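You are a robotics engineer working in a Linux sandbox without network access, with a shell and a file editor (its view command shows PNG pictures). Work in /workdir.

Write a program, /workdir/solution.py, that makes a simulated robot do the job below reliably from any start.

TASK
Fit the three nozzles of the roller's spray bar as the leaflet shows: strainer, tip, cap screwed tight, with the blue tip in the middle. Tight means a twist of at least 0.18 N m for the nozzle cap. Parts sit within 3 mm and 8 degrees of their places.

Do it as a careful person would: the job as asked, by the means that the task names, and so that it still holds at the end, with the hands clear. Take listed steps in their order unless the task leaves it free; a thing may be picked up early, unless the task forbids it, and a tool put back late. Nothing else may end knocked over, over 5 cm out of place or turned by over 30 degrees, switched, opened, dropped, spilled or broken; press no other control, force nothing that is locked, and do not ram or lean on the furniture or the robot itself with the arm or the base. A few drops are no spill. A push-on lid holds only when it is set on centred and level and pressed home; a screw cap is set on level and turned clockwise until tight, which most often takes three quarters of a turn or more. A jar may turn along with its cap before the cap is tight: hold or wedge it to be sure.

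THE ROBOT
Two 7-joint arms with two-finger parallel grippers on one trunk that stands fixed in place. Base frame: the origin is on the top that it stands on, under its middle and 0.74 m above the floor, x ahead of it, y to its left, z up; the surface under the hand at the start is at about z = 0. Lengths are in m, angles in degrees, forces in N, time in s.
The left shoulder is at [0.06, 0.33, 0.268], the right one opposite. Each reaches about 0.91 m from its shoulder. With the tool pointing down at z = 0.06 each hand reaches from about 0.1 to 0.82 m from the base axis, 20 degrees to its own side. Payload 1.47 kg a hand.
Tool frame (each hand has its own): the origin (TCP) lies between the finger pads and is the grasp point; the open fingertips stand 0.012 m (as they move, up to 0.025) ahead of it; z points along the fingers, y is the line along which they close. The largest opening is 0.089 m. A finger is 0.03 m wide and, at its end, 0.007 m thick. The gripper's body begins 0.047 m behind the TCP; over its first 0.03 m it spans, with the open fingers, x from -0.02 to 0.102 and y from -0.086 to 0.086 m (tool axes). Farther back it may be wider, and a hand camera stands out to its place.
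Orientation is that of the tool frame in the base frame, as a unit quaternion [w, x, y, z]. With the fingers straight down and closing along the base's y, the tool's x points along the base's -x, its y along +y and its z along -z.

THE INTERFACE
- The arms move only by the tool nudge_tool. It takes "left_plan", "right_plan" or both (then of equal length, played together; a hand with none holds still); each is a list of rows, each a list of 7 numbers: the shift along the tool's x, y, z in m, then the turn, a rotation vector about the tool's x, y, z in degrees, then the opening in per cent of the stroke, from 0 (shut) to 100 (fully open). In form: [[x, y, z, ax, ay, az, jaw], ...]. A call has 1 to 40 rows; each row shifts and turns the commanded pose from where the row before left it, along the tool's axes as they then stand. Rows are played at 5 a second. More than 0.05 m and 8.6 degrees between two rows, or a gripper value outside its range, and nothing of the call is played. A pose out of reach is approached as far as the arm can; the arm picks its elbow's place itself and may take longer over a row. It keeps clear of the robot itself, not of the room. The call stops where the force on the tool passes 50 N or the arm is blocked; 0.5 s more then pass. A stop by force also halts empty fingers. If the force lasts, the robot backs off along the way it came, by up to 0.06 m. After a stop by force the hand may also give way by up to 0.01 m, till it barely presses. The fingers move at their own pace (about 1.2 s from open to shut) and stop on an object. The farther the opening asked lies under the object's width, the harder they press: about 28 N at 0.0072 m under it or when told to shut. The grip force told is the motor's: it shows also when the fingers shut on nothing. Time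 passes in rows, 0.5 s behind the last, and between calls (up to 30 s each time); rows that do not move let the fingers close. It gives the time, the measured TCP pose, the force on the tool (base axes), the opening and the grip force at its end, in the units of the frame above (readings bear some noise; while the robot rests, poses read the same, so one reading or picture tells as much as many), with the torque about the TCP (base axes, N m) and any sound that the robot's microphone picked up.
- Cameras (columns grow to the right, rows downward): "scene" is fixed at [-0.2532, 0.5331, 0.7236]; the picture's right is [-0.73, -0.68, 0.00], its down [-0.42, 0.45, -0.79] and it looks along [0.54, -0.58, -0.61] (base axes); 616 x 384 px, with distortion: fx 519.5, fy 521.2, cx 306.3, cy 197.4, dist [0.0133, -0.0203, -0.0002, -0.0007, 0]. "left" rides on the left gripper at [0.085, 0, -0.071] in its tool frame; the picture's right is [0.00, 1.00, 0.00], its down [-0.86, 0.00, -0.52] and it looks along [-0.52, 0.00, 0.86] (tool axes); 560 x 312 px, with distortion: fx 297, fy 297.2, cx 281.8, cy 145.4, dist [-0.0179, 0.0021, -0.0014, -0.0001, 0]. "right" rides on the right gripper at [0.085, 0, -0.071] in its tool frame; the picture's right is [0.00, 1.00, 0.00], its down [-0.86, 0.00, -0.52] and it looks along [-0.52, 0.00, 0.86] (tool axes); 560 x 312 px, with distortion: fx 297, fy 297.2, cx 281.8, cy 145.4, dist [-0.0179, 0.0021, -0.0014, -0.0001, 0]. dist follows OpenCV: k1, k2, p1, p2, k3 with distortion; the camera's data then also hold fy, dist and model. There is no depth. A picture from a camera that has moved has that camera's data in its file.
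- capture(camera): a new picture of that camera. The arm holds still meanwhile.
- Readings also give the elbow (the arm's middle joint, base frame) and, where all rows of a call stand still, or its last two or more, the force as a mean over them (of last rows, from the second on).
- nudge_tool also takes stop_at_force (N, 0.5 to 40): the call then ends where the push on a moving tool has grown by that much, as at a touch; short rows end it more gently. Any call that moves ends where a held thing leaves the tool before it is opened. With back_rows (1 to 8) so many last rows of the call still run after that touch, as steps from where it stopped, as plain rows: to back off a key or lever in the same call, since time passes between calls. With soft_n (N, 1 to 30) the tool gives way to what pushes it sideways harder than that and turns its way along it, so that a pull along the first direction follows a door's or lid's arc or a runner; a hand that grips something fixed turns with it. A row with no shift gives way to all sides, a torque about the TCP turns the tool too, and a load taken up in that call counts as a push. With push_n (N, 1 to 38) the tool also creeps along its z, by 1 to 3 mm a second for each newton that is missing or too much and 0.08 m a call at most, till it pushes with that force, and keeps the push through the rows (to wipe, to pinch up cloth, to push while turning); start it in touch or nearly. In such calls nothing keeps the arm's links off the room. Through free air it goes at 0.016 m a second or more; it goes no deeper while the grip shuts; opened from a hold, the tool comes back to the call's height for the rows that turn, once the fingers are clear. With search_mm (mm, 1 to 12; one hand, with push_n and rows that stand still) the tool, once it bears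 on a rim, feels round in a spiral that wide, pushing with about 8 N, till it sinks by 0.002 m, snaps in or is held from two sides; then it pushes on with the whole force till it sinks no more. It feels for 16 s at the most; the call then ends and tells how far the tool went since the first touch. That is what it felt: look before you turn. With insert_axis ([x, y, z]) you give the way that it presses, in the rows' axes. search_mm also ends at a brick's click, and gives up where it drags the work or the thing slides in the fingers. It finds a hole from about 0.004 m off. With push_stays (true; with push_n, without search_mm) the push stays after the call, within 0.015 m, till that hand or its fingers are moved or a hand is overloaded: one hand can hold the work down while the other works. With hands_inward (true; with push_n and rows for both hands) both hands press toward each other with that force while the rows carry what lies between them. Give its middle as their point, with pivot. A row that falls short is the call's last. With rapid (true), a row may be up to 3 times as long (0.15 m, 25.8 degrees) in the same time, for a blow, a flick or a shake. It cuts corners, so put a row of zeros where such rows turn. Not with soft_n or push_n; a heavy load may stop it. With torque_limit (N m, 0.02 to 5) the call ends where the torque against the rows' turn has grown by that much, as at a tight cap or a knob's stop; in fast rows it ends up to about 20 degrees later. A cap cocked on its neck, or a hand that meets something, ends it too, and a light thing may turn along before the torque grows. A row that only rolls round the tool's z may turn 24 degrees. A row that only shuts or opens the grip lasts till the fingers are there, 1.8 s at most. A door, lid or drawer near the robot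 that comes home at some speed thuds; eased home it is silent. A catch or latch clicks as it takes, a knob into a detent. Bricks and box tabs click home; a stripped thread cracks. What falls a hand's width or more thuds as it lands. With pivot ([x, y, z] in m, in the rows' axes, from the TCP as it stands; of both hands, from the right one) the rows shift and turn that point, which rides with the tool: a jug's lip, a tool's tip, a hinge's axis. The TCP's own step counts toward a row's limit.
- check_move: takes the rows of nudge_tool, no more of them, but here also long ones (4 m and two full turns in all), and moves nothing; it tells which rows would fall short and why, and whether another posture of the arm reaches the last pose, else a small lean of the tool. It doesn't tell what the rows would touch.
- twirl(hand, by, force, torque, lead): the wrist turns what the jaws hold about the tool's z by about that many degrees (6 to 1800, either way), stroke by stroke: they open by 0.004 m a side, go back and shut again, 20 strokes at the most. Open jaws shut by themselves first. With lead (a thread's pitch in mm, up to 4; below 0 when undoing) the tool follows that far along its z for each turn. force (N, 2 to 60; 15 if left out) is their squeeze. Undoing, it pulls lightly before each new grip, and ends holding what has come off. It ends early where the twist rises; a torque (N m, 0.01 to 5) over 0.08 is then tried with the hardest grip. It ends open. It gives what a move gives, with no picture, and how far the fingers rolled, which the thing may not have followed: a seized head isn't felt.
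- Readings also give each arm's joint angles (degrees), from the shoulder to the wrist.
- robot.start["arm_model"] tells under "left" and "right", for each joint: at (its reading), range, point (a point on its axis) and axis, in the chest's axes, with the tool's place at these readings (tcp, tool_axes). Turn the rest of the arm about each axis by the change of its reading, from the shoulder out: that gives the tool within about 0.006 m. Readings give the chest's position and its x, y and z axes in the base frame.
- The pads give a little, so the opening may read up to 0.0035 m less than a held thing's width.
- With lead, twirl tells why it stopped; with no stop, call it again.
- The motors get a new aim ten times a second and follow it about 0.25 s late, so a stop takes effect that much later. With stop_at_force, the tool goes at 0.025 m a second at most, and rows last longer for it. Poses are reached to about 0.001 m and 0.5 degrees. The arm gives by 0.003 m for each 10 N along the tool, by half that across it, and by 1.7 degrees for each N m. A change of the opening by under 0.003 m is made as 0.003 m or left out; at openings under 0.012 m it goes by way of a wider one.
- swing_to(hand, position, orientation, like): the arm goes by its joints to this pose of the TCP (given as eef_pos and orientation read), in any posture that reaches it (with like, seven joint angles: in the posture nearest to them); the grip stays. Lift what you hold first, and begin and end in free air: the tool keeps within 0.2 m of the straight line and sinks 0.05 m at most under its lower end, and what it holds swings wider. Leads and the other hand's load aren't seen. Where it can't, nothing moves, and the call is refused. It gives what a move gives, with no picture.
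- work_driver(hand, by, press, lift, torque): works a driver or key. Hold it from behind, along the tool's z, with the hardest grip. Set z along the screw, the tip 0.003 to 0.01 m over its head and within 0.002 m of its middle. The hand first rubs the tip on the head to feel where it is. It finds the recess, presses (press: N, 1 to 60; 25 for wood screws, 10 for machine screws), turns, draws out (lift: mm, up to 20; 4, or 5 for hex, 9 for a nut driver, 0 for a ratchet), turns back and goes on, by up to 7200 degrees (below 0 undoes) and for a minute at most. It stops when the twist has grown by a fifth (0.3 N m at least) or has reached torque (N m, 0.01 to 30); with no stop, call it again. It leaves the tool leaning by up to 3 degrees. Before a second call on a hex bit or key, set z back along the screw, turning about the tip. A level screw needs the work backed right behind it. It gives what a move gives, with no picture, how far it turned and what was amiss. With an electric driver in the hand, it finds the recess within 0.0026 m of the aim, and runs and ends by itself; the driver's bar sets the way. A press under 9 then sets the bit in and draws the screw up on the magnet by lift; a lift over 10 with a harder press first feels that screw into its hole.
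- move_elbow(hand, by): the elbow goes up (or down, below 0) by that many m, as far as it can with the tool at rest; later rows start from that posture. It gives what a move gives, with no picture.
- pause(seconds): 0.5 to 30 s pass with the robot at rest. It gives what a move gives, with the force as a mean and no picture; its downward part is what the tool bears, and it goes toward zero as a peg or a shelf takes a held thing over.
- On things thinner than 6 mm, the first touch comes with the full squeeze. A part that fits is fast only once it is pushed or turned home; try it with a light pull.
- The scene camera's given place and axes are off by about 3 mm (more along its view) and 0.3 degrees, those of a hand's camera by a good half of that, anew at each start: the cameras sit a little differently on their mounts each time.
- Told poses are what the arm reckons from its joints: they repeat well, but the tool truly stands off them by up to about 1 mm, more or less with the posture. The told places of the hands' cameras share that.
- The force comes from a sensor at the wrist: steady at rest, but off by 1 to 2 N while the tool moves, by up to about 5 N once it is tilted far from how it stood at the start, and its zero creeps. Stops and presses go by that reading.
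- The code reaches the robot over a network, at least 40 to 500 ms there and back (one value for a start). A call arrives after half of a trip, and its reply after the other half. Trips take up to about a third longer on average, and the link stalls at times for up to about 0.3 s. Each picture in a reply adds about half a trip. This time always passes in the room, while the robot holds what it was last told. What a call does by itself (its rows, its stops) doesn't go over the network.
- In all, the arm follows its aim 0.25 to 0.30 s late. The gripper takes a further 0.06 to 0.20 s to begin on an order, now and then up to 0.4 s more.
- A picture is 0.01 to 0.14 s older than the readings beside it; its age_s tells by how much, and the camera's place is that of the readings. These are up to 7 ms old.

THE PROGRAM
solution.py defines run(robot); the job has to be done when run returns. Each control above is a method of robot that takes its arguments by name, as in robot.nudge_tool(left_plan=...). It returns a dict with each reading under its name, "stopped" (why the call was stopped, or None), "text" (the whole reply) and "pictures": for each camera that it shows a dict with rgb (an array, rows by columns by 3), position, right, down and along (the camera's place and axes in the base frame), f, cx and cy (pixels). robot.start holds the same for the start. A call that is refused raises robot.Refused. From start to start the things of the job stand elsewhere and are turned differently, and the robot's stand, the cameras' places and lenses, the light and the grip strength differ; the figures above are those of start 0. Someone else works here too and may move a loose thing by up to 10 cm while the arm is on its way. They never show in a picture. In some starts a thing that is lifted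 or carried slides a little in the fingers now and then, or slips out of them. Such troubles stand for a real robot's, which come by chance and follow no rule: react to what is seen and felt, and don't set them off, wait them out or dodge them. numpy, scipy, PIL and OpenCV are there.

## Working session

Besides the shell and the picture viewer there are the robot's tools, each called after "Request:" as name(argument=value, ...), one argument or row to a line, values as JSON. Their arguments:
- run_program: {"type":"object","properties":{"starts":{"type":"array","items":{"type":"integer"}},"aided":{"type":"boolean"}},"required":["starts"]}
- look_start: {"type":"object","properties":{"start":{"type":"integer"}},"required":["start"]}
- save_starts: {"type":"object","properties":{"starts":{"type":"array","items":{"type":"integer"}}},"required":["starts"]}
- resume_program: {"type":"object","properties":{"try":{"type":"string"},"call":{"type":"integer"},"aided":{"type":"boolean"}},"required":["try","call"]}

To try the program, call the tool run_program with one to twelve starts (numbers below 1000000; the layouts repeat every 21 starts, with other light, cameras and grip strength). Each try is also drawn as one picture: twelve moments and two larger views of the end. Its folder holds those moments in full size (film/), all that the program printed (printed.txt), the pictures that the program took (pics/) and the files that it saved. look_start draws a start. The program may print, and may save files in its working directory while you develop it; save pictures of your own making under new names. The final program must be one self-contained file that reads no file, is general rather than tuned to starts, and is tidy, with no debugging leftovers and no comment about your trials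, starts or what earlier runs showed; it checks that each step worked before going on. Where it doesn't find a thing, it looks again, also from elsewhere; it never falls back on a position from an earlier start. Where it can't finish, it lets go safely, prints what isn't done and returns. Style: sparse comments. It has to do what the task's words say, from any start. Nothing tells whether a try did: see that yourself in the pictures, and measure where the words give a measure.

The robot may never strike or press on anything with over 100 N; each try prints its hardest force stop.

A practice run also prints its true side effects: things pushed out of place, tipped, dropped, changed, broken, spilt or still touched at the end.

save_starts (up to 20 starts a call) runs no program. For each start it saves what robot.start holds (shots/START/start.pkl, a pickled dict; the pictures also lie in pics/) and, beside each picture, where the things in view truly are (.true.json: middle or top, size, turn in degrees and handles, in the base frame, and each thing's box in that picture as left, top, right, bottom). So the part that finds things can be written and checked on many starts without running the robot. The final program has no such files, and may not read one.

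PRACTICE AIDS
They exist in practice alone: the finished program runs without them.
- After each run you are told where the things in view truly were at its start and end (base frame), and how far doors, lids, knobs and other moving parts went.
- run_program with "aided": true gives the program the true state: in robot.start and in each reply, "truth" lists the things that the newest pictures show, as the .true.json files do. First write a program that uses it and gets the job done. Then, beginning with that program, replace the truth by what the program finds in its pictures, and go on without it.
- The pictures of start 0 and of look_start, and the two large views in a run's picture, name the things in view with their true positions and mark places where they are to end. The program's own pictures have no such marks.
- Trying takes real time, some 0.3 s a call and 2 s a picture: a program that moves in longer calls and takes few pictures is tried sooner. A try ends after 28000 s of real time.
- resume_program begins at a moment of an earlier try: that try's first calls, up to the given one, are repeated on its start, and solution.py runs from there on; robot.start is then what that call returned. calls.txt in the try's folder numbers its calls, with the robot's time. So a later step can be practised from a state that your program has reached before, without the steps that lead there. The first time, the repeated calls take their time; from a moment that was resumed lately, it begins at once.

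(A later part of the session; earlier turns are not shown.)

```bash
cd /workdir && ls -la . src tmp | head -100 && cat src/a_geometry.py src/b_models.py
```

```text
.:
total 76
drwxr-xr-x  8 agent agent  4096 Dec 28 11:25 .
drwxr-xr-x 22 root  root   4096 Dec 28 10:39 ..
drwxr-xr-x  2 agent agent  4096 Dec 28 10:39 pics
drwxr-xr-x 26 agent agent  4096 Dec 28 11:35 runs
drwxr-xr-x 42 agent agent  4096 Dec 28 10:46 shots
-rw-r--r--  1 agent agent 44156 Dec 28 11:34 solution.py
drwxr-xr-x  2 agent agent  4096 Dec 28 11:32 src
drwxr-xr-x  3 agent agent  4096 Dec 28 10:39 start0
drwxr-xr-x  2 agent agent  4096 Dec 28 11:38 tmp

src:
total 60
drwxr-xr-x 2 agent agent  4096 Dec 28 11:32 .
drwxr-xr-x 8 agent agent  4096 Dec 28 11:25 ..
-rw-r--r-- 1 agent agent  2782 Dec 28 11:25 a_geometry.py
-rw-r--r-- 1 agent agent  5536 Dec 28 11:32 b_models.py
-rw-r--r-- 1 agent agent 12169 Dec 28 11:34 c_vision.py
-rw-r--r-- 1 agent agent  5972 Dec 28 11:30 d_kinematics.py
-rw-r--r-- 1 agent agent 10051 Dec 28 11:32 e_arm.py
-rw-r--r-- 1 agent agent  4775 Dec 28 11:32 f_job.py

tmp:
total 17488
drwxr-xr-x 2 agent agent    4096 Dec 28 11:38 .
drwxr-xr-x 8 agent agent    4096 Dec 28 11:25 ..
-rw-r--r-- 1 agent agent   19482 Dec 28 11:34 bars.pkl
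-rw-r--r-- 1 agent agent    2259 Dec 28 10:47 base.py
-rw-r--r-- 1 agent agent    2250 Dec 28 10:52 bot2.py
-rwxr-xr-x 1 agent agent     293 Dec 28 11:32 build.sh
-rw-r--r-- 1 agent agent    2019 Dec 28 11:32 dev.py
-rw-r--r-- 1 agent agent     980 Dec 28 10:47 e1.py
-rw-r--r-- 1 agent agent    1652 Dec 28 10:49 e2.py
-rw-r--r-- 1 agent agent    1163 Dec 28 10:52 e3.py
-rw-r--r-- 1 agent agent    1763 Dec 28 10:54 e4.py
-rw-r--r-- 1 agent agent    1831 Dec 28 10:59 e5.py
-rw-r--r-- 1 agent agent    1179 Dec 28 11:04 e6.py
-rw-r--r-- 1 agent agent     803 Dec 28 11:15 e7.py
-rw-r--r-- 1 agent agent     640 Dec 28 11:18 e8.py
-rw-r--r-- 1 agent agent     804 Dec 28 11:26 e9.py
-rw-r--r-- 1 agent agent     953 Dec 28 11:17 g1.py
-rw-r--r-- 1 agent agent     238 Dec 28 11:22 g2.py
-rw-r--r-- 1 agent agent     993 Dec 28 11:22 g3.py
-rw-r--r-- 1 agent agent    1332 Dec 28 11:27 g4.py
-rw-r--r-- 1 agent agent    1769 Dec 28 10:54 geo.py
-rw-r--r-- 1 agent agent    1842 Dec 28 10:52 kin.py
-rw-r--r-- 1 agent agent     590 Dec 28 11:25 lib.py
-rw-r--r-- 1 agent agent 3425257 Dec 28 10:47 m0.png
-rw-r--r-- 1 agent agent 4121617 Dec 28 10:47 m1.png
-rw-r--r-- 1 agent agent     852 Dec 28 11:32 m1.py
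-rw-r--r-- 1 agent agent     628 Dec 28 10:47 mont.py
-rw-r--r-- 1 agent agent 2512999 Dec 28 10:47 s0.png
-rw-r--r-- 1 agent agent     365 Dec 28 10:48 show.py
-rw-r--r-- 1 agent agent   41285 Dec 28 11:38 sol.py
-rw-r--r-- 1 agent agent    1236 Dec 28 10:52 t1.py
-rw-r--r-- 1 agent agent    2099 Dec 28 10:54 t2.py
-rw-r--r-- 1 agent agent     970 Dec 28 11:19 t3.py
-rw-r--r-- 1 agent agent     789 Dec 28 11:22 t4.py
-rw-r--r-- 1 agent agent     727 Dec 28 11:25 t5.py
-rw-r--r-- 1 agent agent     526 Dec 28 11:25 t6.py
-rw-r--r-- 1 agent agent     995 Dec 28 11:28 t7.py
-rw-r--r-- 1 agent agent    1614 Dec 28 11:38 t8.py
-rw-r--r-- 1 agent agent     300 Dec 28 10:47 truth.py
-rw-r--r-- 1 agent agent 2187223 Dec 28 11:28 v.png
-rw-r--r-- 1 agent agent 2598328 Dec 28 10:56 v0.png
-rw-r--r-- 1 agent agent 2844913 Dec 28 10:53 v1.png
"""Fits strainers, tips and caps to the three nozzles of the spray bar."""
import heapq
from dataclasses import dataclass, field
from functools import lru_cache
from itertools import product

import cv2
import numpy as np
from numpy.linalg import inv, norm
from scipy.ndimage import map_coordinates
from scipy.optimize import least_squares, minimize
from scipy.spatial.transform import Rotation


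class Trouble(Exception):
    """A step did not work."""


# ---------------------------------------------------------------- geometry

def pose(position=(0, 0, 0), turn=np.eye(3)):
    frame = np.eye(4)
    frame[:3, :3], frame[:3, 3] = turn, position
    return frame


def shift(x=0.0, y=0.0, z=0.0):
    return pose((x, y, z))


def spin(axis, degrees):
    i, j = {"x": (1, 2), "y": (2, 0), "z": (0, 1)}[axis]
    frame = np.eye(4)
    frame[i, i] = frame[j, j] = np.cos(np.radians(degrees))
    frame[j, i] = np.sin(np.radians(degrees))
    frame[i, j] = -frame[j, i]
    return frame


def flat(x, y, yaw):
    return shift(x, y) @ spin("z", yaw)


def apply(frames, points):
    return np.asarray(points) @ frames[..., :3, :3].swapaxes(-1, -2) + frames[..., None, :3, 3]


def heading(vector):
    return np.degrees(np.arctan2(vector[1], vector[0]))


def wrap(degrees, period=360):
    return (degrees + period / 2) % period - period / 2


def gap(a, b):
    """Distance and angle between two poses."""
    cosine = (np.sum(a[:3, :3] * b[:3, :3]) - 1) / 2
    return norm(a[:3, 3] - b[:3, 3]), np.degrees(np.arccos(np.clip(cosine, -1, 1)))


DOWN = spin("y", 180)
CORNERS = np.array(list(product((-1, 1), repeat=3)))


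@dataclass
class Block:
    """A box, its upright edges grown by a radius."""
    frame: np.ndarray
    half: tuple
    radius: float = 0.0

    def moved(self, frame):
        return Block(frame @ self.frame, self.half, self.radius)

    def corners(self, margin=0.0):
        return apply(self.frame, CORNERS * (np.add(self.half, (self.radius, self.radius, 0)) + margin))

    def skin(self, pitch):
        axes = [np.linspace(-h, h, int(np.ceil(2 * h / pitch)) + 1) for h in self.half]
        points = np.array(list(product(*axes)))
        return apply(self.frame, points[np.isclose(abs(points), self.half).any(1)])

    def distance(self, points):
        x, y, z = np.moveaxis(abs((points - self.frame[:3, 3]) @ self.frame[:3, :3]) - self.half, -1, 0)
        side = np.hypot(x.clip(0), y.clip(0)) + np.maximum(x, y).clip(None, 0) - self.radius
        return np.hypot(side.clip(0), z.clip(0)) + np.maximum(side, z).clip(None, 0)


def box(x, y, z, radius=0.0):
    spans = np.array([x, y, z], float)
    return Block(pose(spans.mean(1)), tuple(np.ptp(spans, axis=1) / 2), radius)


def around(middle, half):
    return middle - half, middle + half


# ---------------------------------------------------------------- the things

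# Bar frame: origin on the bench under the middle nozzle, x toward the leaflet, y along the bar.
NOZZLES = (-0.115, 0.0, 0.115)
RIM, BORE, BORE_HEIGHT = 0.092, 0.0076, 0.0905
CLAMPS = (-0.171, 0.171)
RACK_X, RACK_Y, RACK_PITCH, RACK_FLOOR = -0.1165, 0.236, 0.055, 0.004
BAR = [box(around(0, 0.015), (-0.226, 0.252), (0.025, 0.056))]
BAR += [box(around(0, 0.028), around(y, 0.011), (0.030, 0.050)) for y in NOZZLES]
BAR += [box(around(0, 0.018), around(y, 0.015), (0.022, 0.060)) for y in NOZZLES]
BAR += [box((0, 0), (y, y), (0.05, RIM), 0.013) for y in NOZZLES]
BAR += [box(around(0, 0.026), around(y, 0.013), (0, 0.066)) for y in CLAMPS]
BAR += [box(around(0, 0.048), around(y, 0.016), (0, 0.008)) for y in CLAMPS]
RACKS = [box(around(RACK_X, 0.018), around(-RACK_Y, 0.097), (0, 0.010)),
         box(around(RACK_X, 0.018), around(RACK_Y, 0.097), (0, 0.016))]
# The wall, the stores along it and the benches to either side.
KEEP_OUT = [box((0.44, 2), (-2, 2), (0, 2)), box((0.26, 2), (-2, 2), (0, 0.24)),
            box((-0.4, 2), (-2, -0.85), (0, 0.35)), box((-0.4, 2), (0.85, 2), (0, 0.35))]

# Leaflet frame: origin at the middle of its lower edge, from which it leans back along x.
LEAN = 27
LEAFLET = box((0, 0.002), around(0, 0.21), (0, 0.305)).moved(spin("y", LEAN))

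# Marks to find the furniture by: colour, height, weight and places.
BAR_MARKS = [
    ("green", 0.055, 2.0, list(product((-0.018, -0.006, 0.006, 0.018), CLAMPS))),
    ("green", 0.055, -2.0, list(product((-0.055, 0.055), CLAMPS)) + list(product((0,), (-0.225, -0.115, 0.115, 0.225)))),
    ("dark", 0.085, 1.0, list(product((0,), NOZZLES))),
    ("dark", 0.045, 1.0, list(product((-0.018, 0.018), NOZZLES))),
    ("dark", 0.045, -2.0, list(product((-0.018, 0, 0.018), (-0.0575, 0.0575)))),
    ("pale", 0.010, 1.0, list(product(around(RACK_X, 0.011), (-0.31, -0.263, -0.209, -0.16, 0.16, 0.209, 0.263, 0.31)))),
    ("pale", 0.010, -1.0, list(product(around(RACK_X, 0.028), (-0.31, -0.263, -0.209, -0.16, 0.16, 0.209, 0.263, 0.31)))),
]
LEAFLET_MARKS = [
    ("pale", 0.0, 2.0, list(product((0.008,), np.linspace(-0.2, 0.2, 11)))),
    ("pale", 0.0, -2.0, list(product((-0.008,), np.linspace(-0.2, 0.2, 11)))),
] + [("pale", z, weight, list(product((z * np.tan(np.radians(LEAN)),), (-y, y))))
     for z in (0.01, 0.05, 0.1) for weight, y in ((0.5, 0.202), (-0.5, 0.218))]


def circle(radius, height, count=24):
    angles = np.linspace(0, 2 * np.pi, count, endpoint=False)
    return np.stack([radius * np.cos(angles), radius * np.sin(angles), np.full(count, height)], 1)


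def turned(*rings):
    """Convex pieces of a turned part from rings in mm: height, radius, colouring up to the next."""
    return [(np.vstack([circle(r0, z0), circle(r1, z1)]) / 1000, shade)
            for (z0, r0, shade), (z1, r1, _) in zip(rings, rings[1:]) if shade is not None]


@dataclass(eq=False)
class Kind:
    """A sort of part. Its frame lies in its foot, z along its axis, a cap's wings along x."""
    name: str
    colour: str
    pieces: list
    height: float
    radius: float
    seat: float      # the height of its foot once it is set on the nozzle
    rests: tuple     # the tilts at which it comes to rest
    holds: tuple     # where it can be gripped: height, width; the first is for fitting it
    winged: bool = False

    def __post_init__(self):
        self.points = np.vstack([points for points, _ in self.pieces])


TIP_PIECES = turned((0, 4.2, 1), (6, 4.5, None), (6, 10.5, 1), (8.7, 10.5, None), (8.7, 6.5, 1), (19.5, 6.5, 1),
                    (21, 5, None), (21.1, 2.2, 0), (21.2, 2.2, None))
STRAINER = Kind("strainer", "green",
                turned((0, 6.2, 1), (2.5, 6.5, 0), (24, 6.5, None), (24, 7.2, 1), (28, 7.2, None), (28, 10.5, 1),
                       (31, 10.5, None), (31.1, 5, 0.7), (31.2, 5, None)),
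                0.031, 0.0105, 0.0645, (0, 82, 180), ((0.0295, 0.021), (0.012, 0.013)))
RED, BLUE = (Kind(f"{colour} tip", colour, TIP_PIECES, 0.021, 0.0105, 0.0895, (0, 42, 110, 180),
                  ((0.0155, 0.013), (0.0074, 0.021))) for colour in ("red", "blue"))
CAP = Kind("cap", "yellow",
           turned((-0.1, 12, 0.7), (0, 12, None), (0, 16.5, 1), (18.5, 16.5, None), (18.6, 7, 0), (18.7, 7, None))
           + [(box(around(0, 0.023), around(0, 0.0025), (0.001, 0.0165)).corners(), 1)],
           0.0185, 0.0165, 0.0868, (0, 90, 180), ((0.011, 0.033),), winged=True)
STEPS = ((STRAINER,) * 3, (RED, BLUE, RED), (CAP,) * 3)


@dataclass(eq=False)
class Part:
    kind: Kind
    frame: np.ndarray
    score: float = 0.0

    @property
    def middle(self):
        return self.frame[:3, 3] + self.frame[:3, 2] * self.kind.height / 2

    @property
    def tilt(self):
        return np.degrees(np.arccos(self.frame[2, 2].clip(-1, 1)))

    def moved(self, frame):
        return Part(self.kind, frame @ self.frame, self.score)

    def points(self):
        return apply(self.frame, self.kind.points)

    def blocks(self):
        body = box((0, 0), (0, 0), (0, self.kind.height), self.kind.radius)
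        wings = [box(around(0, 0.023), around(0, 0.0025), (0, self.kind.height))] * self.kind.winged
        return [block.moved(self.frame) for block in [body] + wings]


def resting(kind, tilt, roll=0.0):
    """A part that rests on the level zero, its middle over the origin."""
    part = Part(kind, spin("y", tilt) @ spin("z", roll) @ shift(z=-kind.height / 2))
    return part.moved(shift(z=-part.points()[:, 2].min()))
```

```bash
cd /workdir && cat src/c_vision.py
```

```text
# ---------------------------------------------------------------- seeing

def ramp(values, low, high):
    return np.clip((values - low) / (high - low), 0, 1)


class View:
    """A picture, with its camera and its colours told apart."""

    def __init__(self, picture):
        self.rgb = np.asarray(picture["rgb"])
        axes = np.array([picture["right"], picture["down"], picture["along"]]).T
        self.camera = pose(picture["position"], Rotation.from_matrix(axes).as_matrix())
        self.focal = np.array([picture["f"], picture.get("fy", picture["f"])])
        self.centre = np.array([picture["cx"], picture["cy"]])
        self.tool, self.opening = None, STROKE
        self.lens = np.array(picture.get("dist", np.zeros(5)), float)
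        r, g, b = cv2.split(cv2.GaussianBlur(self.rgb.astype(np.float32), (0, 0), 0.6))
        top = np.maximum(np.maximum(r, g), b) + 10
        self.light = np.log((r + g + b) / 3 + 6)
        relative = self.light - cv2.GaussianBlur(self.light, (0, 0), 20)
        tint = (top - 10 - np.minimum(np.minimum(r, g), b)) / top
        self.maps = {
            "green": ramp((g - np.maximum(r, b)) / top, 0.05, 0.25),
            "red": ramp((r - g - abs(g - b)) / top, 0.15, 0.45),
            "blue": ramp((b - np.maximum(r, g)) / top, 0.15, 0.40),
            "yellow": ramp((g - b - 0.5 * abs(r - g)) / top, 0.25, 0.45),
            "dark": ramp(-relative, 0.1, 0.6) * ramp(r - b, 25, 5),
            "pale": ramp(tint, 0.28, 0.14) * ramp(relative, -0.15, 0.15),
        }

    def project(self, points):
        local = (points - self.camera[:3, 3]) @ self.camera[:3, :3]
        x, y = np.moveaxis(local[..., :2] / local[..., 2:].clip(1e-3), -1, 0).clip(-3, 3)
        k1, k2, p1, p2, k3 = self.lens
        r2 = (x * x + y * y).clip(None, 1.6)
        scale = 1 + r2 * (k1 + r2 * (k2 + r2 * k3))
        bent = (x * scale + 2 * p1 * x * y + p2 * (r2 + 2 * x * x), y * scale + 2 * p2 * x * y + p1 * (r2 + 2 * y * y))
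        return np.stack(bent, -1) * self.focal + self.centre

    def sample(self, image, points, mode="constant"):
        pixels = self.project(points)
        return map_coordinates(image, [pixels[..., 1], pixels[..., 0]], order=1, mode=mode)

    def on_level(self, pixel, height):
        matrix = np.array([[self.focal[0], 0, self.centre[0]], [0, self.focal[1], self.centre[1]], [0, 0, 1]])
        ideal = cv2.undistortPoints(np.array([[pixel]], float), matrix, self.lens)[0, 0]
        ray = self.camera[:3, :3] @ [*ideal, 1]
        return self.camera[:3, 3] + ray * (height - self.camera[2, 3]) / min(ray[2], -1e-3)

    def cover(self, blocks, margin):
        """Which pixels show none of the blocks."""
        clear = np.ones(self.light.shape, np.float32)
        for block in blocks:
            outline = cv2.convexHull(np.rint(self.project(block.corners(margin))).astype(np.int32))
            cv2.fillConvexPoly(clear, outline, 0)
        return clear

    def past_fingers(self):
        return self.cover([block.moved(self.tool) for block in fingers(self.opening)], 0.0005)

    def scale(self, point):
        """Pixels to the metre at a point."""
        return self.focal[0] / max((point - self.camera[:3, 3]) @ self.camera[:3, 2], 0.02)


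def locate(views, marks, frame, x_span, y_span, yaw_span, pitch=0.005, reach=0.36):
    """The pose on the bench, within spans in a frame, at which the marks match the views best."""
    pad = int(reach / pitch)
    xs, ys = (np.arange(low - pad * pitch, high + pad * pitch, pitch) for low, high in (x_span, y_span))
    size = (len(xs) - 2 * pad, len(ys) - 2 * pad)
    plans = {}
    for colour, height in {mark[:2] for mark in marks}:
        grid = apply(frame, np.stack(np.broadcast_arrays(xs[:, None], ys, height), -1))
        plans[colour, height] = cv2.GaussianBlur(sum(view.sample(view.maps[colour], grid) for view in views), (0, 0), 1.2)
    guesses = []
    for yaw in np.arange(*yaw_span, 1.5):
        total = np.zeros(size)
        for colour, height, weight, places in marks:
            for i, j in pad + np.rint(np.array(places) @ spin("z", yaw)[:2, :2].T / pitch).astype(int):
                total += weight / len(places) * plans[colour, height][i:i + size[0], j:j + size[1]]
        i, j = np.unravel_index(total.argmax(), size)
        guesses.append((total[i, j], xs[pad + i], ys[pad + j], yaw))
    score, x, y, yaw = max(guesses)
    return frame @ flat(x, y, yaw), score


def find_bore(view, guess):
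    """The middle of a bare nozzle's black bore near a guess, or None."""
    middle = np.array([*guess[:2], BORE_HEIGHT])
    for span, pitch in ((0.014, 0.0007), (0.0008, 0.0001)):
        steps = np.arange(-span, span + pitch / 2, pitch)
        middles = middle + list(product(steps, steps, [0]))
        inner, outer = (view.sample(view.light, middles[:, None] + circle(BORE + step, 0, 48), "nearest")
                        for step in (-0.001, 0.001))
        contrast = np.tanh((outer - inner) / 0.6).mean(1)
        middle = middles[contrast.argmax()]
    return middle if contrast.max() > 0.35 else None


class Patch:
    """The piece of a picture round a part, in which its drawn shape is held against its colour."""

    def __init__(self, view, colour, clear, place):
        self.view, self.scale = view, view.scale(place)
        half = int(0.045 * self.scale) + 3
        middle = np.rint(view.project(place)).astype(int)
        self.corner, self.size = middle - half, 2 * half + 1
        crop = np.hstack([np.eye(2), -self.corner[:, None]])
        self.seen, self.clear = (cv2.warpAffine(image, crop, (self.size,) * 2) for image in (colour, clear))
        self.brush = cv2.getStructuringElement(cv2.MORPH_ELLIPSE, (2 * int(0.004 * self.scale + 1) + 1,) * 2)

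    def draw(self, part):
        fine = 4 if self.size < 120 else 2
        canvas = np.zeros((self.size * fine,) * 2, np.uint8)
        points = part.points()
        cuts = np.cumsum([len(piece) for piece, _ in part.kind.pieces])[:-1]
        pixels = np.split(np.rint(((self.view.project(points) - self.corner + 0.5) * fine - 0.5) * 16).astype(np.int32), cuts)
        facing = np.sign((self.view.camera[:3, 3] - part.middle) @ part.frame[:3, 2])
        for index in np.argsort([facing * piece[:, 2].mean() for piece, _ in part.kind.pieces]):
            cv2.fillConvexPoly(canvas, cv2.convexHull(pixels[index]), 255 * part.kind.pieces[index][1], cv2.LINE_8, 4)
        return cv2.resize(canvas, (self.size,) * 2, interpolation=cv2.INTER_AREA).astype(np.float32) / 255

    def score(self, part):
        """The overlap of shape and colour; zero if too much of the part is hidden."""
        shape = self.draw(part)
        near = cv2.dilate(shape, self.brush) * self.clear
        if (shape * self.clear).sum() <= 0.5 * shape.sum():
            return 0.0
        return float((np.minimum(shape, self.seen) * near).sum() / (np.maximum(shape, self.seen) * near).sum())

    def slide(self, part):
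        """The part, moved level to where its shape matches best."""
        shape = self.draw(part)
        votes = cv2.filter2D((2 * self.seen - 1) * self.clear, -1, shape - 0.5 * (cv2.dilate(shape, self.brush) - shape),
                             borderType=cv2.BORDER_CONSTANT)
        move = np.array(cv2.minMaxLoc(votes)[3]) - self.size // 2
        return part.moved(pose(self.view.on_level(self.view.project(part.middle) + move, part.middle[2]) - part.middle))

    def fit(self, part, leeway, axes=np.eye(3)):
        """Adjust a part's pose by about the leeway: m along the axes, then degrees about them."""
        pivot, leeway = pose(part.middle, axes), np.array(leeway, float)
        free = np.flatnonzero(leeway)
        steps = np.repeat([0.6 / self.scale, 4.0], 3)[free]
        weights = (cv2.dilate(self.draw(part), self.brush, iterations=2) > 0) * self.clear

        def posed(values):
            motion = np.zeros(6)
            motion[free] = values * steps
            return part.moved(pivot @ pose(motion[:3], Rotation.from_rotvec(motion[3:], degrees=True).as_matrix()) @ inv(pivot))

        def misses(values):
            difference = cv2.GaussianBlur((self.draw(posed(values)) - self.seen) * weights, (0, 0), 1.0)
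            return np.concatenate([difference.ravel(), values * steps / leeway[free]])

        values = np.zeros(len(free))
        for _ in range(12):
            slopes = np.stack([misses(values + unit) - misses(values - unit) for unit in np.eye(len(free))], 1) / 2
            move = np.linalg.lstsq(slopes, -misses(values), rcond=None)[0]
            values += move / max(1, abs(move).max() / 4)
            if abs(move).max() < 0.05:
                break
        result = posed(values)
        result.score = self.score(result)
        return result


def floor_under(part, bar):
    """The height on which a part stands at its place: the bench, a rack or the floor of a rack's hole."""
    x, y, _ = apply(inv(bar), [part.middle])[0]
    for rack in RACKS:
        if rack.distance(np.array([x, y, 0.005])) < 0:
            hole = wrap(abs(y) - RACK_Y, RACK_PITCH)
            return RACK_FLOOR if np.hypot(x - RACK_X, hole) < 0.008 and part.tilt < 10 else 2 * rack.half[2]
    return 0.0


def fit_loose(patch, kind, pixel, bar):
    """The way of resting that best explains a patch of a kind's colour."""
    guesses = []
    for tilt in kind.rests:
        level = tilt % 180 == 0
        yaws = (range(0, 180, 20) if kind.winged else [0]) if level else range(0, 360, 20)
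        for yaw, roll in product(yaws, (50, 90, 130) if kind.winged and not level else [0]):
            part = resting(kind, tilt, roll).moved(spin("z", yaw))
            part = patch.slide(part.moved(shift(*patch.view.on_level(pixel, part.middle[2])[:2])))
            guesses.append((patch.score(part) + 0.04 * (tilt == 0), tilt, part))
    fits = []
    for tilt in kind.rests:
        score, _, part = max((guess for guess in guesses if guess[1] == tilt), key=lambda guess: guess[0])
        if score > max(0.35, max(guess[0] for guess in guesses) - 0.15):
            for floor in (0.0, RACK_FLOOR, *(2 * rack.half[2] for rack in RACKS)):
                raised = part.moved(pose(patch.view.on_level(patch.view.project(part.middle), part.middle[2] + floor) - part.middle))
                if floor == 0 or floor_under(raised, bar) == floor:
                    fit = patch.fit(raised, (0.01, 0.01, 0, 0, 0, 40 * (kind.winged or tilt % 180 > 0)))
                    fits.append((fit.score + 0.04 * (tilt == 0) - 0.1 * (floor_under(fit, bar) != floor), fit))
    return max(fits, key=lambda fit: fit[0])[1] if fits else None


def find_loose(view, room, kinds):
    """The parts of these kinds that a hand's picture shows on the bench."""
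    hidden = [block.moved(room.bar) for block in BAR] + [LEAFLET.moved(room.leaflet)]
    hidden += [block for part in sum(room.fitted, []) for block in part.blocks()]
    clear = view.past_fingers() * view.cover(hidden, 0.002)
    found = []
    for kind in kinds:
        colour = view.maps[kind.colour] * clear
        left = (colour > 0.5).astype(np.uint8)
        for _ in range(12):
            _, labels, stats, _ = cv2.connectedComponentsWithStats(left)
            if len(stats) < 2 or stats[1:, 4].max() < 12:
                break
            blob = labels == 1 + stats[1:, 4].argmax()
            depth = cv2.distanceTransform(blob.astype(np.uint8), cv2.DIST_L2, 3)
            pixel = np.array(cv2.minMaxLoc(depth)[3], float)
            place = view.on_level(pixel, kind.height / 2)
            x, y, _ = apply(inv(room.bar), [place])[0]
            size = blob.sum() / (np.pi * (kind.radius * view.scale(place)) ** 2)
            part = None
            if -0.48 < x < 0.26 and abs(y) < 0.75 and 0.15 < size < 6:
                patch = Patch(view, colour, clear, place)
                part = fit_loose(patch, kind, pixel, room.bar)
            if part is not None and part.score > 0.55 and all(norm(part.middle - known.middle) > 0.015 for known in found):
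                found.append(part)
                left *= view.cover(part.blocks(), 0.001).astype(np.uint8)
            else:
                left[blob] = 0
    return found
```

```bash
cd /workdir && cat src/d_kinematics.py src/e_arm.py
```

```text
# ---------------------------------------------------------------- the robot's body

# Balls that cover the right arm while it stands straight up: link, place from its foot, radius.
BALLS = np.array([
    (0, 0, 0, 0.025, 0.06), (0, 0, 0, 0.075, 0.055), (0, 0, 0, 0.125, 0.055),
    (1, 0, 0, 0.175, 0.055), (1, 0, -0.012, 0.225, 0.056), (1, 0, -0.015, 0.268, 0.056),
    (2, 0, 0.03, 0.268, 0.052), (2, 0, 0.075, 0.268, 0.055), (2, 0, 0.08, 0.32, 0.048), (2, 0, 0.07, 0.372, 0.055),
    (2, 0, 0.01, 0.378, 0.052), (3, 0, 0, 0.435, 0.05), (3, 0.005, 0.008, 0.49, 0.052), (3, 0.045, 0.015, 0.555, 0.054),
    (4, 0.0525, -0.06, 0.561, 0.054), (4, 0.02, -0.072, 0.615, 0.05), (4, -0.02, -0.06, 0.665, 0.054),
    (4, -0.025, 0, 0.67, 0.05), (5, -0.025, 0, 0.73, 0.048), (5, -0.025, -0.005, 0.785, 0.048),
    (5, -0.025, -0.045, 0.835, 0.048), (5, -0.025, -0.06, 0.9035, 0.046),
    (6, -0.025, 0.005, 0.9035, 0.048), (6, -0.063, 0, 0.905, 0.047), (6, -0.101, 0, 0.885, 0.044),
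    (6, -0.101, 0, 0.93, 0.044), (7, -0.101, 0, 0.98, 0.05)])
LINKS = BALLS[:, 0].astype(int)
HAND_BALLS = np.array([(0, 0, -0.11, 0.07), (0, -0.04, -0.03, 0.06), (0, 0.04, -0.03, 0.06), (0.08, 0, -0.085, 0.04)])
POST = [box((0, 0), (0, 0), (0, 0.09), 0.05), box((-0.10, 0.072), (-0.028, 0.028), (0.07, 0.118)),
        box((0, 0), (0, 0), (0, 0.85), 0.024).moved(shift(-0.01, 0, 0.1) @ spin("y", -14.5)),
        box((-0.24, -0.03), (-0.09, 0.09), (0.72, 1.05))]
STROKE = 0.089
LENS = pose((0.085, 0, -0.071), spin("y", -31.2)[:3, :3])


def reach(opening):
    """How far the fingertips stand ahead of the TCP."""
    return np.sqrt(0.055 ** 2 - (opening / 2 - 0.009) ** 2) - 0.0295


def fingers(opening):
    tip, inner = reach(opening), opening / 2
    blocks = []
    for side in (-1, 1):
        for width, thick, z in ((0.0155, 0.007, (tip - 0.012, tip)), (0.0155, 0.014, (tip - 0.075, tip - 0.009))):
            blocks.append(box(around(0, width), sorted((side * inner, side * (inner + thick))), z))
    return blocks


@lru_cache(maxsize=None)
def hand_points(opening):
    blocks = [box((-0.024, 0.029), around(0, 0.053), (-0.09, -0.045)),
              box(around(0, 0.037), around(0, 0.051), (-0.155, -0.09)),
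              box((-0.058, -0.037), around(0, 0.018), (-0.12, -0.08)),
              box(around(0, 0.013), around(0, 0.014), (-0.026, 0)).moved(LENS),
              box((-0.07, -0.01), around(0, 0.005), (-0.022, -0.012)).moved(LENS)]
    knuckles = [(x, side * (opening / 2 + 0.014 + 0.037 * k), reach(opening) - 0.042 - 0.026 * k - dz)
                for x in (-0.008, 0.008) for side in (-1, 1) for k in (0.25, 0.5, 0.75, 1) for dz in (0, 0.015)]
    return np.vstack([b.skin(0.009) for b in fingers(opening)] + [b.skin(0.016) for b in blocks] + [knuckles])


class Chain:
    """The kinematics of one arm."""

    def __init__(self, model, chest):
        self.at, self.limits = np.array(model["at"]), np.array(model["range"])
        self.points = apply(chest, model["point"])
        self.axes = np.array(model["axis"]) @ chest[:3, :3].T
        self.axes /= norm(self.axes, axis=1, keepdims=True)
        self.tcp = chest @ pose(model["tcp"], Rotation.from_matrix(np.array(model["tool_axes"]).T).as_matrix())
        self.foot = self.points[0] * (1, 1, 0)
        self.sense = np.sign(self.axes[0, 2])
        back = inv(self.links(np.zeros((1, 7)))[0])[LINKS]
        self.ball_places = apply(back, (BALLS[:, 1:4] * (1, self.sense, 1) + self.foot)[:, None])

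    def links(self, postures):
        angles = np.radians(postures - self.at)
        steps = np.tile(np.eye(4), (len(angles), 7, 1, 1))
        turns = Rotation.from_rotvec((angles[..., None] * self.axes).reshape(-1, 3)).as_matrix()
        steps[..., :3, :3] = turns.reshape(-1, 7, 3, 3)
        steps[..., :3, 3] = self.points - np.einsum("njab,jb->nja", steps[..., :3, :3], self.points)
        frames = [np.tile(np.eye(4), (len(angles), 1, 1))]
        for joint in range(7):
            frames.append(frames[-1] @ steps[:, joint])
        return np.stack(frames, 1)

    def tools(self, postures):
        return self.links(np.atleast_2d(postures))[:, 7] @ self.tcp

    def balls(self, postures):
        return apply(self.links(np.atleast_2d(postures))[:, LINKS], self.ball_places)[:, :, 0]

    def seeds(self, goals, swivel=0.0):
        wrists = apply(goals, [(0, 0, -0.25)])[:, 0] - self.foot
        postures = np.tile([0, 0, swivel, 120, 0, 60, 0.0], (len(goals), 1))
        postures[:, 0] = self.sense * heading(wrists.T) - 0.5 * swivel
        rest = inv(self.tools(postures)) @ goals
        postures[:, 6] = self.sense * heading((rest[:, 0, 0] + rest[:, 1, 1], rest[:, 1, 0] - rest[:, 0, 1]))
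        return postures

    def solve(self, goals, postures, rounds=25):
        """Postures for the goals, the third joint kept, and which of them are within reach."""
        postures = np.array(np.broadcast_to(postures, (len(goals), 7)), float)
        free = [0, 1, 3, 4, 5, 6]
        for _ in range(rounds):
            links = self.links(postures)
            tools = links[:, 7] @ self.tcp
            turn = Rotation.from_matrix(goals[:, :3, :3] @ tools[:, :3, :3].swapaxes(1, 2)).as_rotvec()
            miss = np.hstack([goals[:, :3, 3] - tools[:, :3, 3], 0.25 * turn])
            if abs(miss).max() < 1e-4:
                break
            points = apply(links[:, :7], self.points[:, None])[:, :, 0]
            axes = np.einsum("njab,jb->nja", links[:, :7, :3, :3], self.axes)
            slopes = np.concatenate([np.cross(axes, tools[:, None, :3, 3] - points), 0.25 * axes], 2)[:, free]
            step = np.linalg.solve(slopes @ slopes.swapaxes(1, 2) + 1e-4 * np.eye(6), slopes @ miss[..., None])[..., 0]
            postures[:, free] += np.degrees(step) / np.maximum(1, abs(step).max(1, keepdims=True) / 0.4)
        within = ((postures > self.limits[:, 0] + 6) & (postures < self.limits[:, 1] - 6)).all(1)
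        return postures, within & (norm(miss, axis=1) < 1e-3)


# ---------------------------------------------------------------- moving

@dataclass
class Room:
    """What is known to stand on the bench."""
    bar: np.ndarray = None
    leaflet: np.ndarray = None
    loose: list = field(default_factory=list)
    fitted: list = field(default_factory=lambda: [[], [], []])

    def blocks(self, but=()):
        if self.bar is None:
            return POST
        parts = [part for part in self.loose + sum(self.fitted, []) if part not in but]
        fixed = [block.moved(self.bar) for block in BAR + RACKS + KEEP_OUT]
        return POST + fixed + [LEAFLET.moved(self.leaflet)] + [block for part in parts for block in part.blocks()]

    def distance(self, points, but=(), care=0.05):
        """For clouds of points, how far each point is from the nearest thing, up to a limit."""
        least = np.minimum(points[..., 2] + 0.002, care)
        middles = points.mean(1)
        spreads = norm(points - middles[:, None], axis=2).max(1)
        for block in self.blocks(but):
            near = block.distance(middles) < spreads + care
            if near.any():
                least[near] = np.minimum(least[near], block.distance(points[near]))
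        return least


def between(points, balls, radii):
    squares = (points ** 2).sum(-1)[..., None] + (balls ** 2).sum(-1)[..., None, :] - 2 * points @ balls.swapaxes(-1, -2)
    return np.sqrt(squares.clip(0)) - radii


class Arm:
    """One arm: its readings, its camera and its moves."""

    def __init__(self, robot, name, readings, room):
        self.robot, self.name, self.readings, self.room = robot, name, readings, room
        chest = pose(readings["chest position"], np.array(readings["chest axes"]).T)
        self.chain = Chain(robot.start["arm_model"][name], chest)
        self.mount = (inv(self.tool) @ View(robot.start["pictures"][name]).camera)[:3, 3]
        self.calibrated = False
        self.jaws = STROKE
        self.load = None
        self.other = None
        self.rest = self.joints

    def reading(self, key):
        return np.array(self.readings[f"{self.name}_{key}"])

    @property
    def tool(self):
        return pose(self.reading("eef_pos"), Rotation.from_quat(np.roll(self.reading("orientation"), -1)).as_matrix())

    @property
    def joints(self):
        return self.reading("joint angles")

    @property
    def opening(self):
        return round(float(self.reading("gripper_width").clip(0, STROKE)), 3)

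    def call(self, control, **arguments):
        try:
            reply = getattr(self.robot, control)(**arguments)
        except self.robot.Refused as refusal:
            raise Trouble(f"{control} was refused: {refusal}") from None
        self.readings.update(reply)
        return reply["stopped"]

    def look(self):
        self.call("pause", seconds=0.5)
        view = View(self.robot.capture(camera=self.name)["pictures"][self.name])
        view.tool, view.opening = self.tool, self.opening
        view.camera[:3, 3] = apply(self.tool, [self.mount])[0]
        return view

    def rows(self, goal, pace=0.03, turn=8.0):
        step = inv(self.tool) @ goal
        rotation = Rotation.from_matrix(step[:3, :3]).as_rotvec(degrees=True)
        count = int(np.clip(np.ceil(max(norm(step[:3, 3]) / pace, norm(rotation) / turn)), 1, 38))
        shifts = Rotation.from_rotvec(-np.arange(count)[:, None] * rotation / count, degrees=True).apply(step[:3, 3])
        return [[*(part / count), *(rotation / count), 100 * self.jaws / STROKE] for part in shifts]

    def still(self, count=1):
        return [[0, 0, 0, 0, 0, 0, 100 * self.jaws / STROKE]] * count

    def play(self, rows, **options):
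        return self.call("nudge_tool", **{f"{self.name}_plan": np.array(rows, float).tolist()}, **options)

    def set_jaws(self, opening):
        self.jaws = float(np.clip(opening, 0, STROKE))
        self.play(self.still())

    def expect(self, goal, stopped):
        distance, angle = gap(self.tool, goal)
        if stopped or distance > 0.005 or angle > 2:
            raise Trouble(f"the {self.name} hand did not get to its place: {stopped or 'it fell short'}")

    def glide(self, goal, pace=0.03, turn=8.0):
        """Go straight to a pose through free air."""
        self.expect(goal, self.play(self.rows(goal, pace, turn)))

    def settle(self, goal):
        """Take out what is left of the way to a pose."""
        for _ in range(3):
            distance, angle = gap(self.tool, goal)
            if distance < 0.0005 and angle < 0.6:
                return
            self.glide(goal)

    def clearance(self, postures, opening, load=None, but=()):
        """How near the arm comes to the room, to the other arm at rest and to itself."""
        points = hand_points(opening) if load is None else np.vstack([hand_points(opening), load.points()])
        hand = apply(self.chain.tools(postures), points)
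        balls, radii = self.chain.balls(postures), BALLS[:, 4]
        outer, trunk, wrist = LINKS >= 3, LINKS <= 2, LINKS >= 5
        other = self.other.chain
        others = np.vstack([other.balls(self.other.rest)[0], apply(other.tools(self.other.rest)[0], HAND_BALLS[:, :3])])
        other_radii = np.concatenate([radii, HAND_BALLS[:, 3]])
        gaps = [self.room.distance(hand, but),
                self.room.distance(balls[:, outer], but, 0.12) - radii[outer],
                between(hand[:, ::3], others, other_radii).min(2) - 0.005,
                between(balls, others, other_radii).min(2) - radii - 0.005,
                between(hand[:, ::3], balls[:, trunk], radii[trunk]).min(2) - 0.005,
                between(balls[:, wrist], balls[:, trunk], radii[trunk]).min(2) - radii[wrist] + 0.005]
        return np.hstack(gaps).min(1)

    def rate(self, paths, opening, load=None, but=(), swivel=0.0):
        """For paths of poses, the first of them in free air: the posture to begin in, and a cost."""
        paths = np.asarray(paths)
        costs = np.zeros(len(paths))
        first = postures = self.chain.seeds(paths[:, 0], swivel)
        for index in range(paths.shape[1]):
            live = np.flatnonzero(np.isfinite(costs))
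            if not len(live):
                break
            before, postures = postures, postures.copy()
            postures[live], reached = self.chain.solve(paths[live, index], before[live])
            costs[live[~reached]] = np.inf
            live = live[reached]
            if index == 0:
                first = postures
            if len(live):
                spare = self.clearance(postures[live], opening, load, but) - (0.003 if index else 0.012)
                strain = ramp(abs(postures[live, 6]), 110, 170) + ramp(abs(postures[live, 4]), 80, 150)
                strain += ramp(postures[live, 3], 168, 176) + ramp(postures[live, 3], 45, 15)
                costs[live] += np.where(spare < 0, np.inf, ramp(spare, 0.015, 0) ** 2 + 0.5 * strain)
        effort = abs(first - self.joints).max(1) / 400
        return first, costs + effort + abs(swivel) / 40

    def free(self, start, end, need):
        postures = np.linspace(start, end, int(abs(end - start).max() / 2) + 4)
        tcp = self.chain.tools(postures)[:, :3, 3]
        return (self.clearance(postures, self.opening, self.load) >= need(tcp)).all()

    def route(self, start, end):
        """Postures that lead round everything from one posture to another."""
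        ends = np.array([start, end])
        tools = self.chain.tools(ends)
        spare = self.clearance(ends, self.opening, self.load) - 0.004

        def need(tcp):
            away = norm(tcp[:, None] - tools[:, :3, 3], axis=2)
            return (spare + 0.15 * (away - 0.02).clip(0)).min(1).clip(None, 0.025)

        nodes = list(ends)
        for posture, tool in zip(ends, tools):
            outward = (tool[:3, 3] - self.chain.foot) * (1, 1, 0)
            outward /= norm(outward)
            steps = [(0, 0, 0.06), (0, 0, 0.14), outward * 0.07 + (0, 0, 0.08), outward * -0.08 + (0, 0, 0.14)]
            postures, reached = self.chain.solve(np.array([pose(step) @ tool for step in steps]), posture)
            nodes += list(postures[reached])
        for (turn, roll), bend in product(np.linspace(start, end, 3)[:, [0, 6]], ((-25, 110, 95), (-10, 60, 110))):
            nodes.append(np.array([turn, bend[0], 0, bend[1], 0, bend[2], roll]))
        queue, done = [(0.0, [0])], set()
        while queue:
            cost, way = heapq.heappop(queue)
            if way[-1] in done or len(way) > 1 and not self.free(nodes[way[-2]], nodes[way[-1]], need):
                continue
            if way[-1] == 1:
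                return [nodes[index] for index in way]
            done.add(way[-1])
            for index in set(range(len(nodes))) - done:
                heapq.heappush(queue, (cost + 30 + norm(nodes[index] - nodes[way[-1]]), way + [index]))
        raise Trouble(f"there is no free way for the {self.name} arm")

    def swing(self, start, end, goal):
        """Follow a line of postures, in pieces straight enough for the robot to keep to it."""
        tcp = self.chain.tools(np.linspace(start, end, 15))[:, :3, 3]
        if norm(tcp - np.linspace(tcp[0], tcp[-1], 15), axis=1).max() > 0.14 or tcp[:, 2].min() < tcp[[0, -1], 2].min() - 0.03:
            half = (start + end) / 2
            self.swing(start, half, self.chain.tools(half)[0])
            return self.swing(half, end, goal)
        turn = np.roll(Rotation.from_matrix(goal[:3, :3]).as_quat(), 1)
        self.expect(goal, self.call("swing_to", hand=self.name, position=goal[:3, 3].tolist(),
                                    orientation=turn.tolist(), like=end.tolist()))

    def travel(self, posture, goal=None):
        start = self.chain.solve(self.tool[None], self.joints)[0][0]
        if abs(start - posture).max() < 0.2:
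            return
        way = self.route(start, posture)
        for start, end in zip(way, way[1:]):
            last = end is way[-1] and goal is not None
            self.swing(start, end, goal if last else self.chain.tools(end)[0])
```

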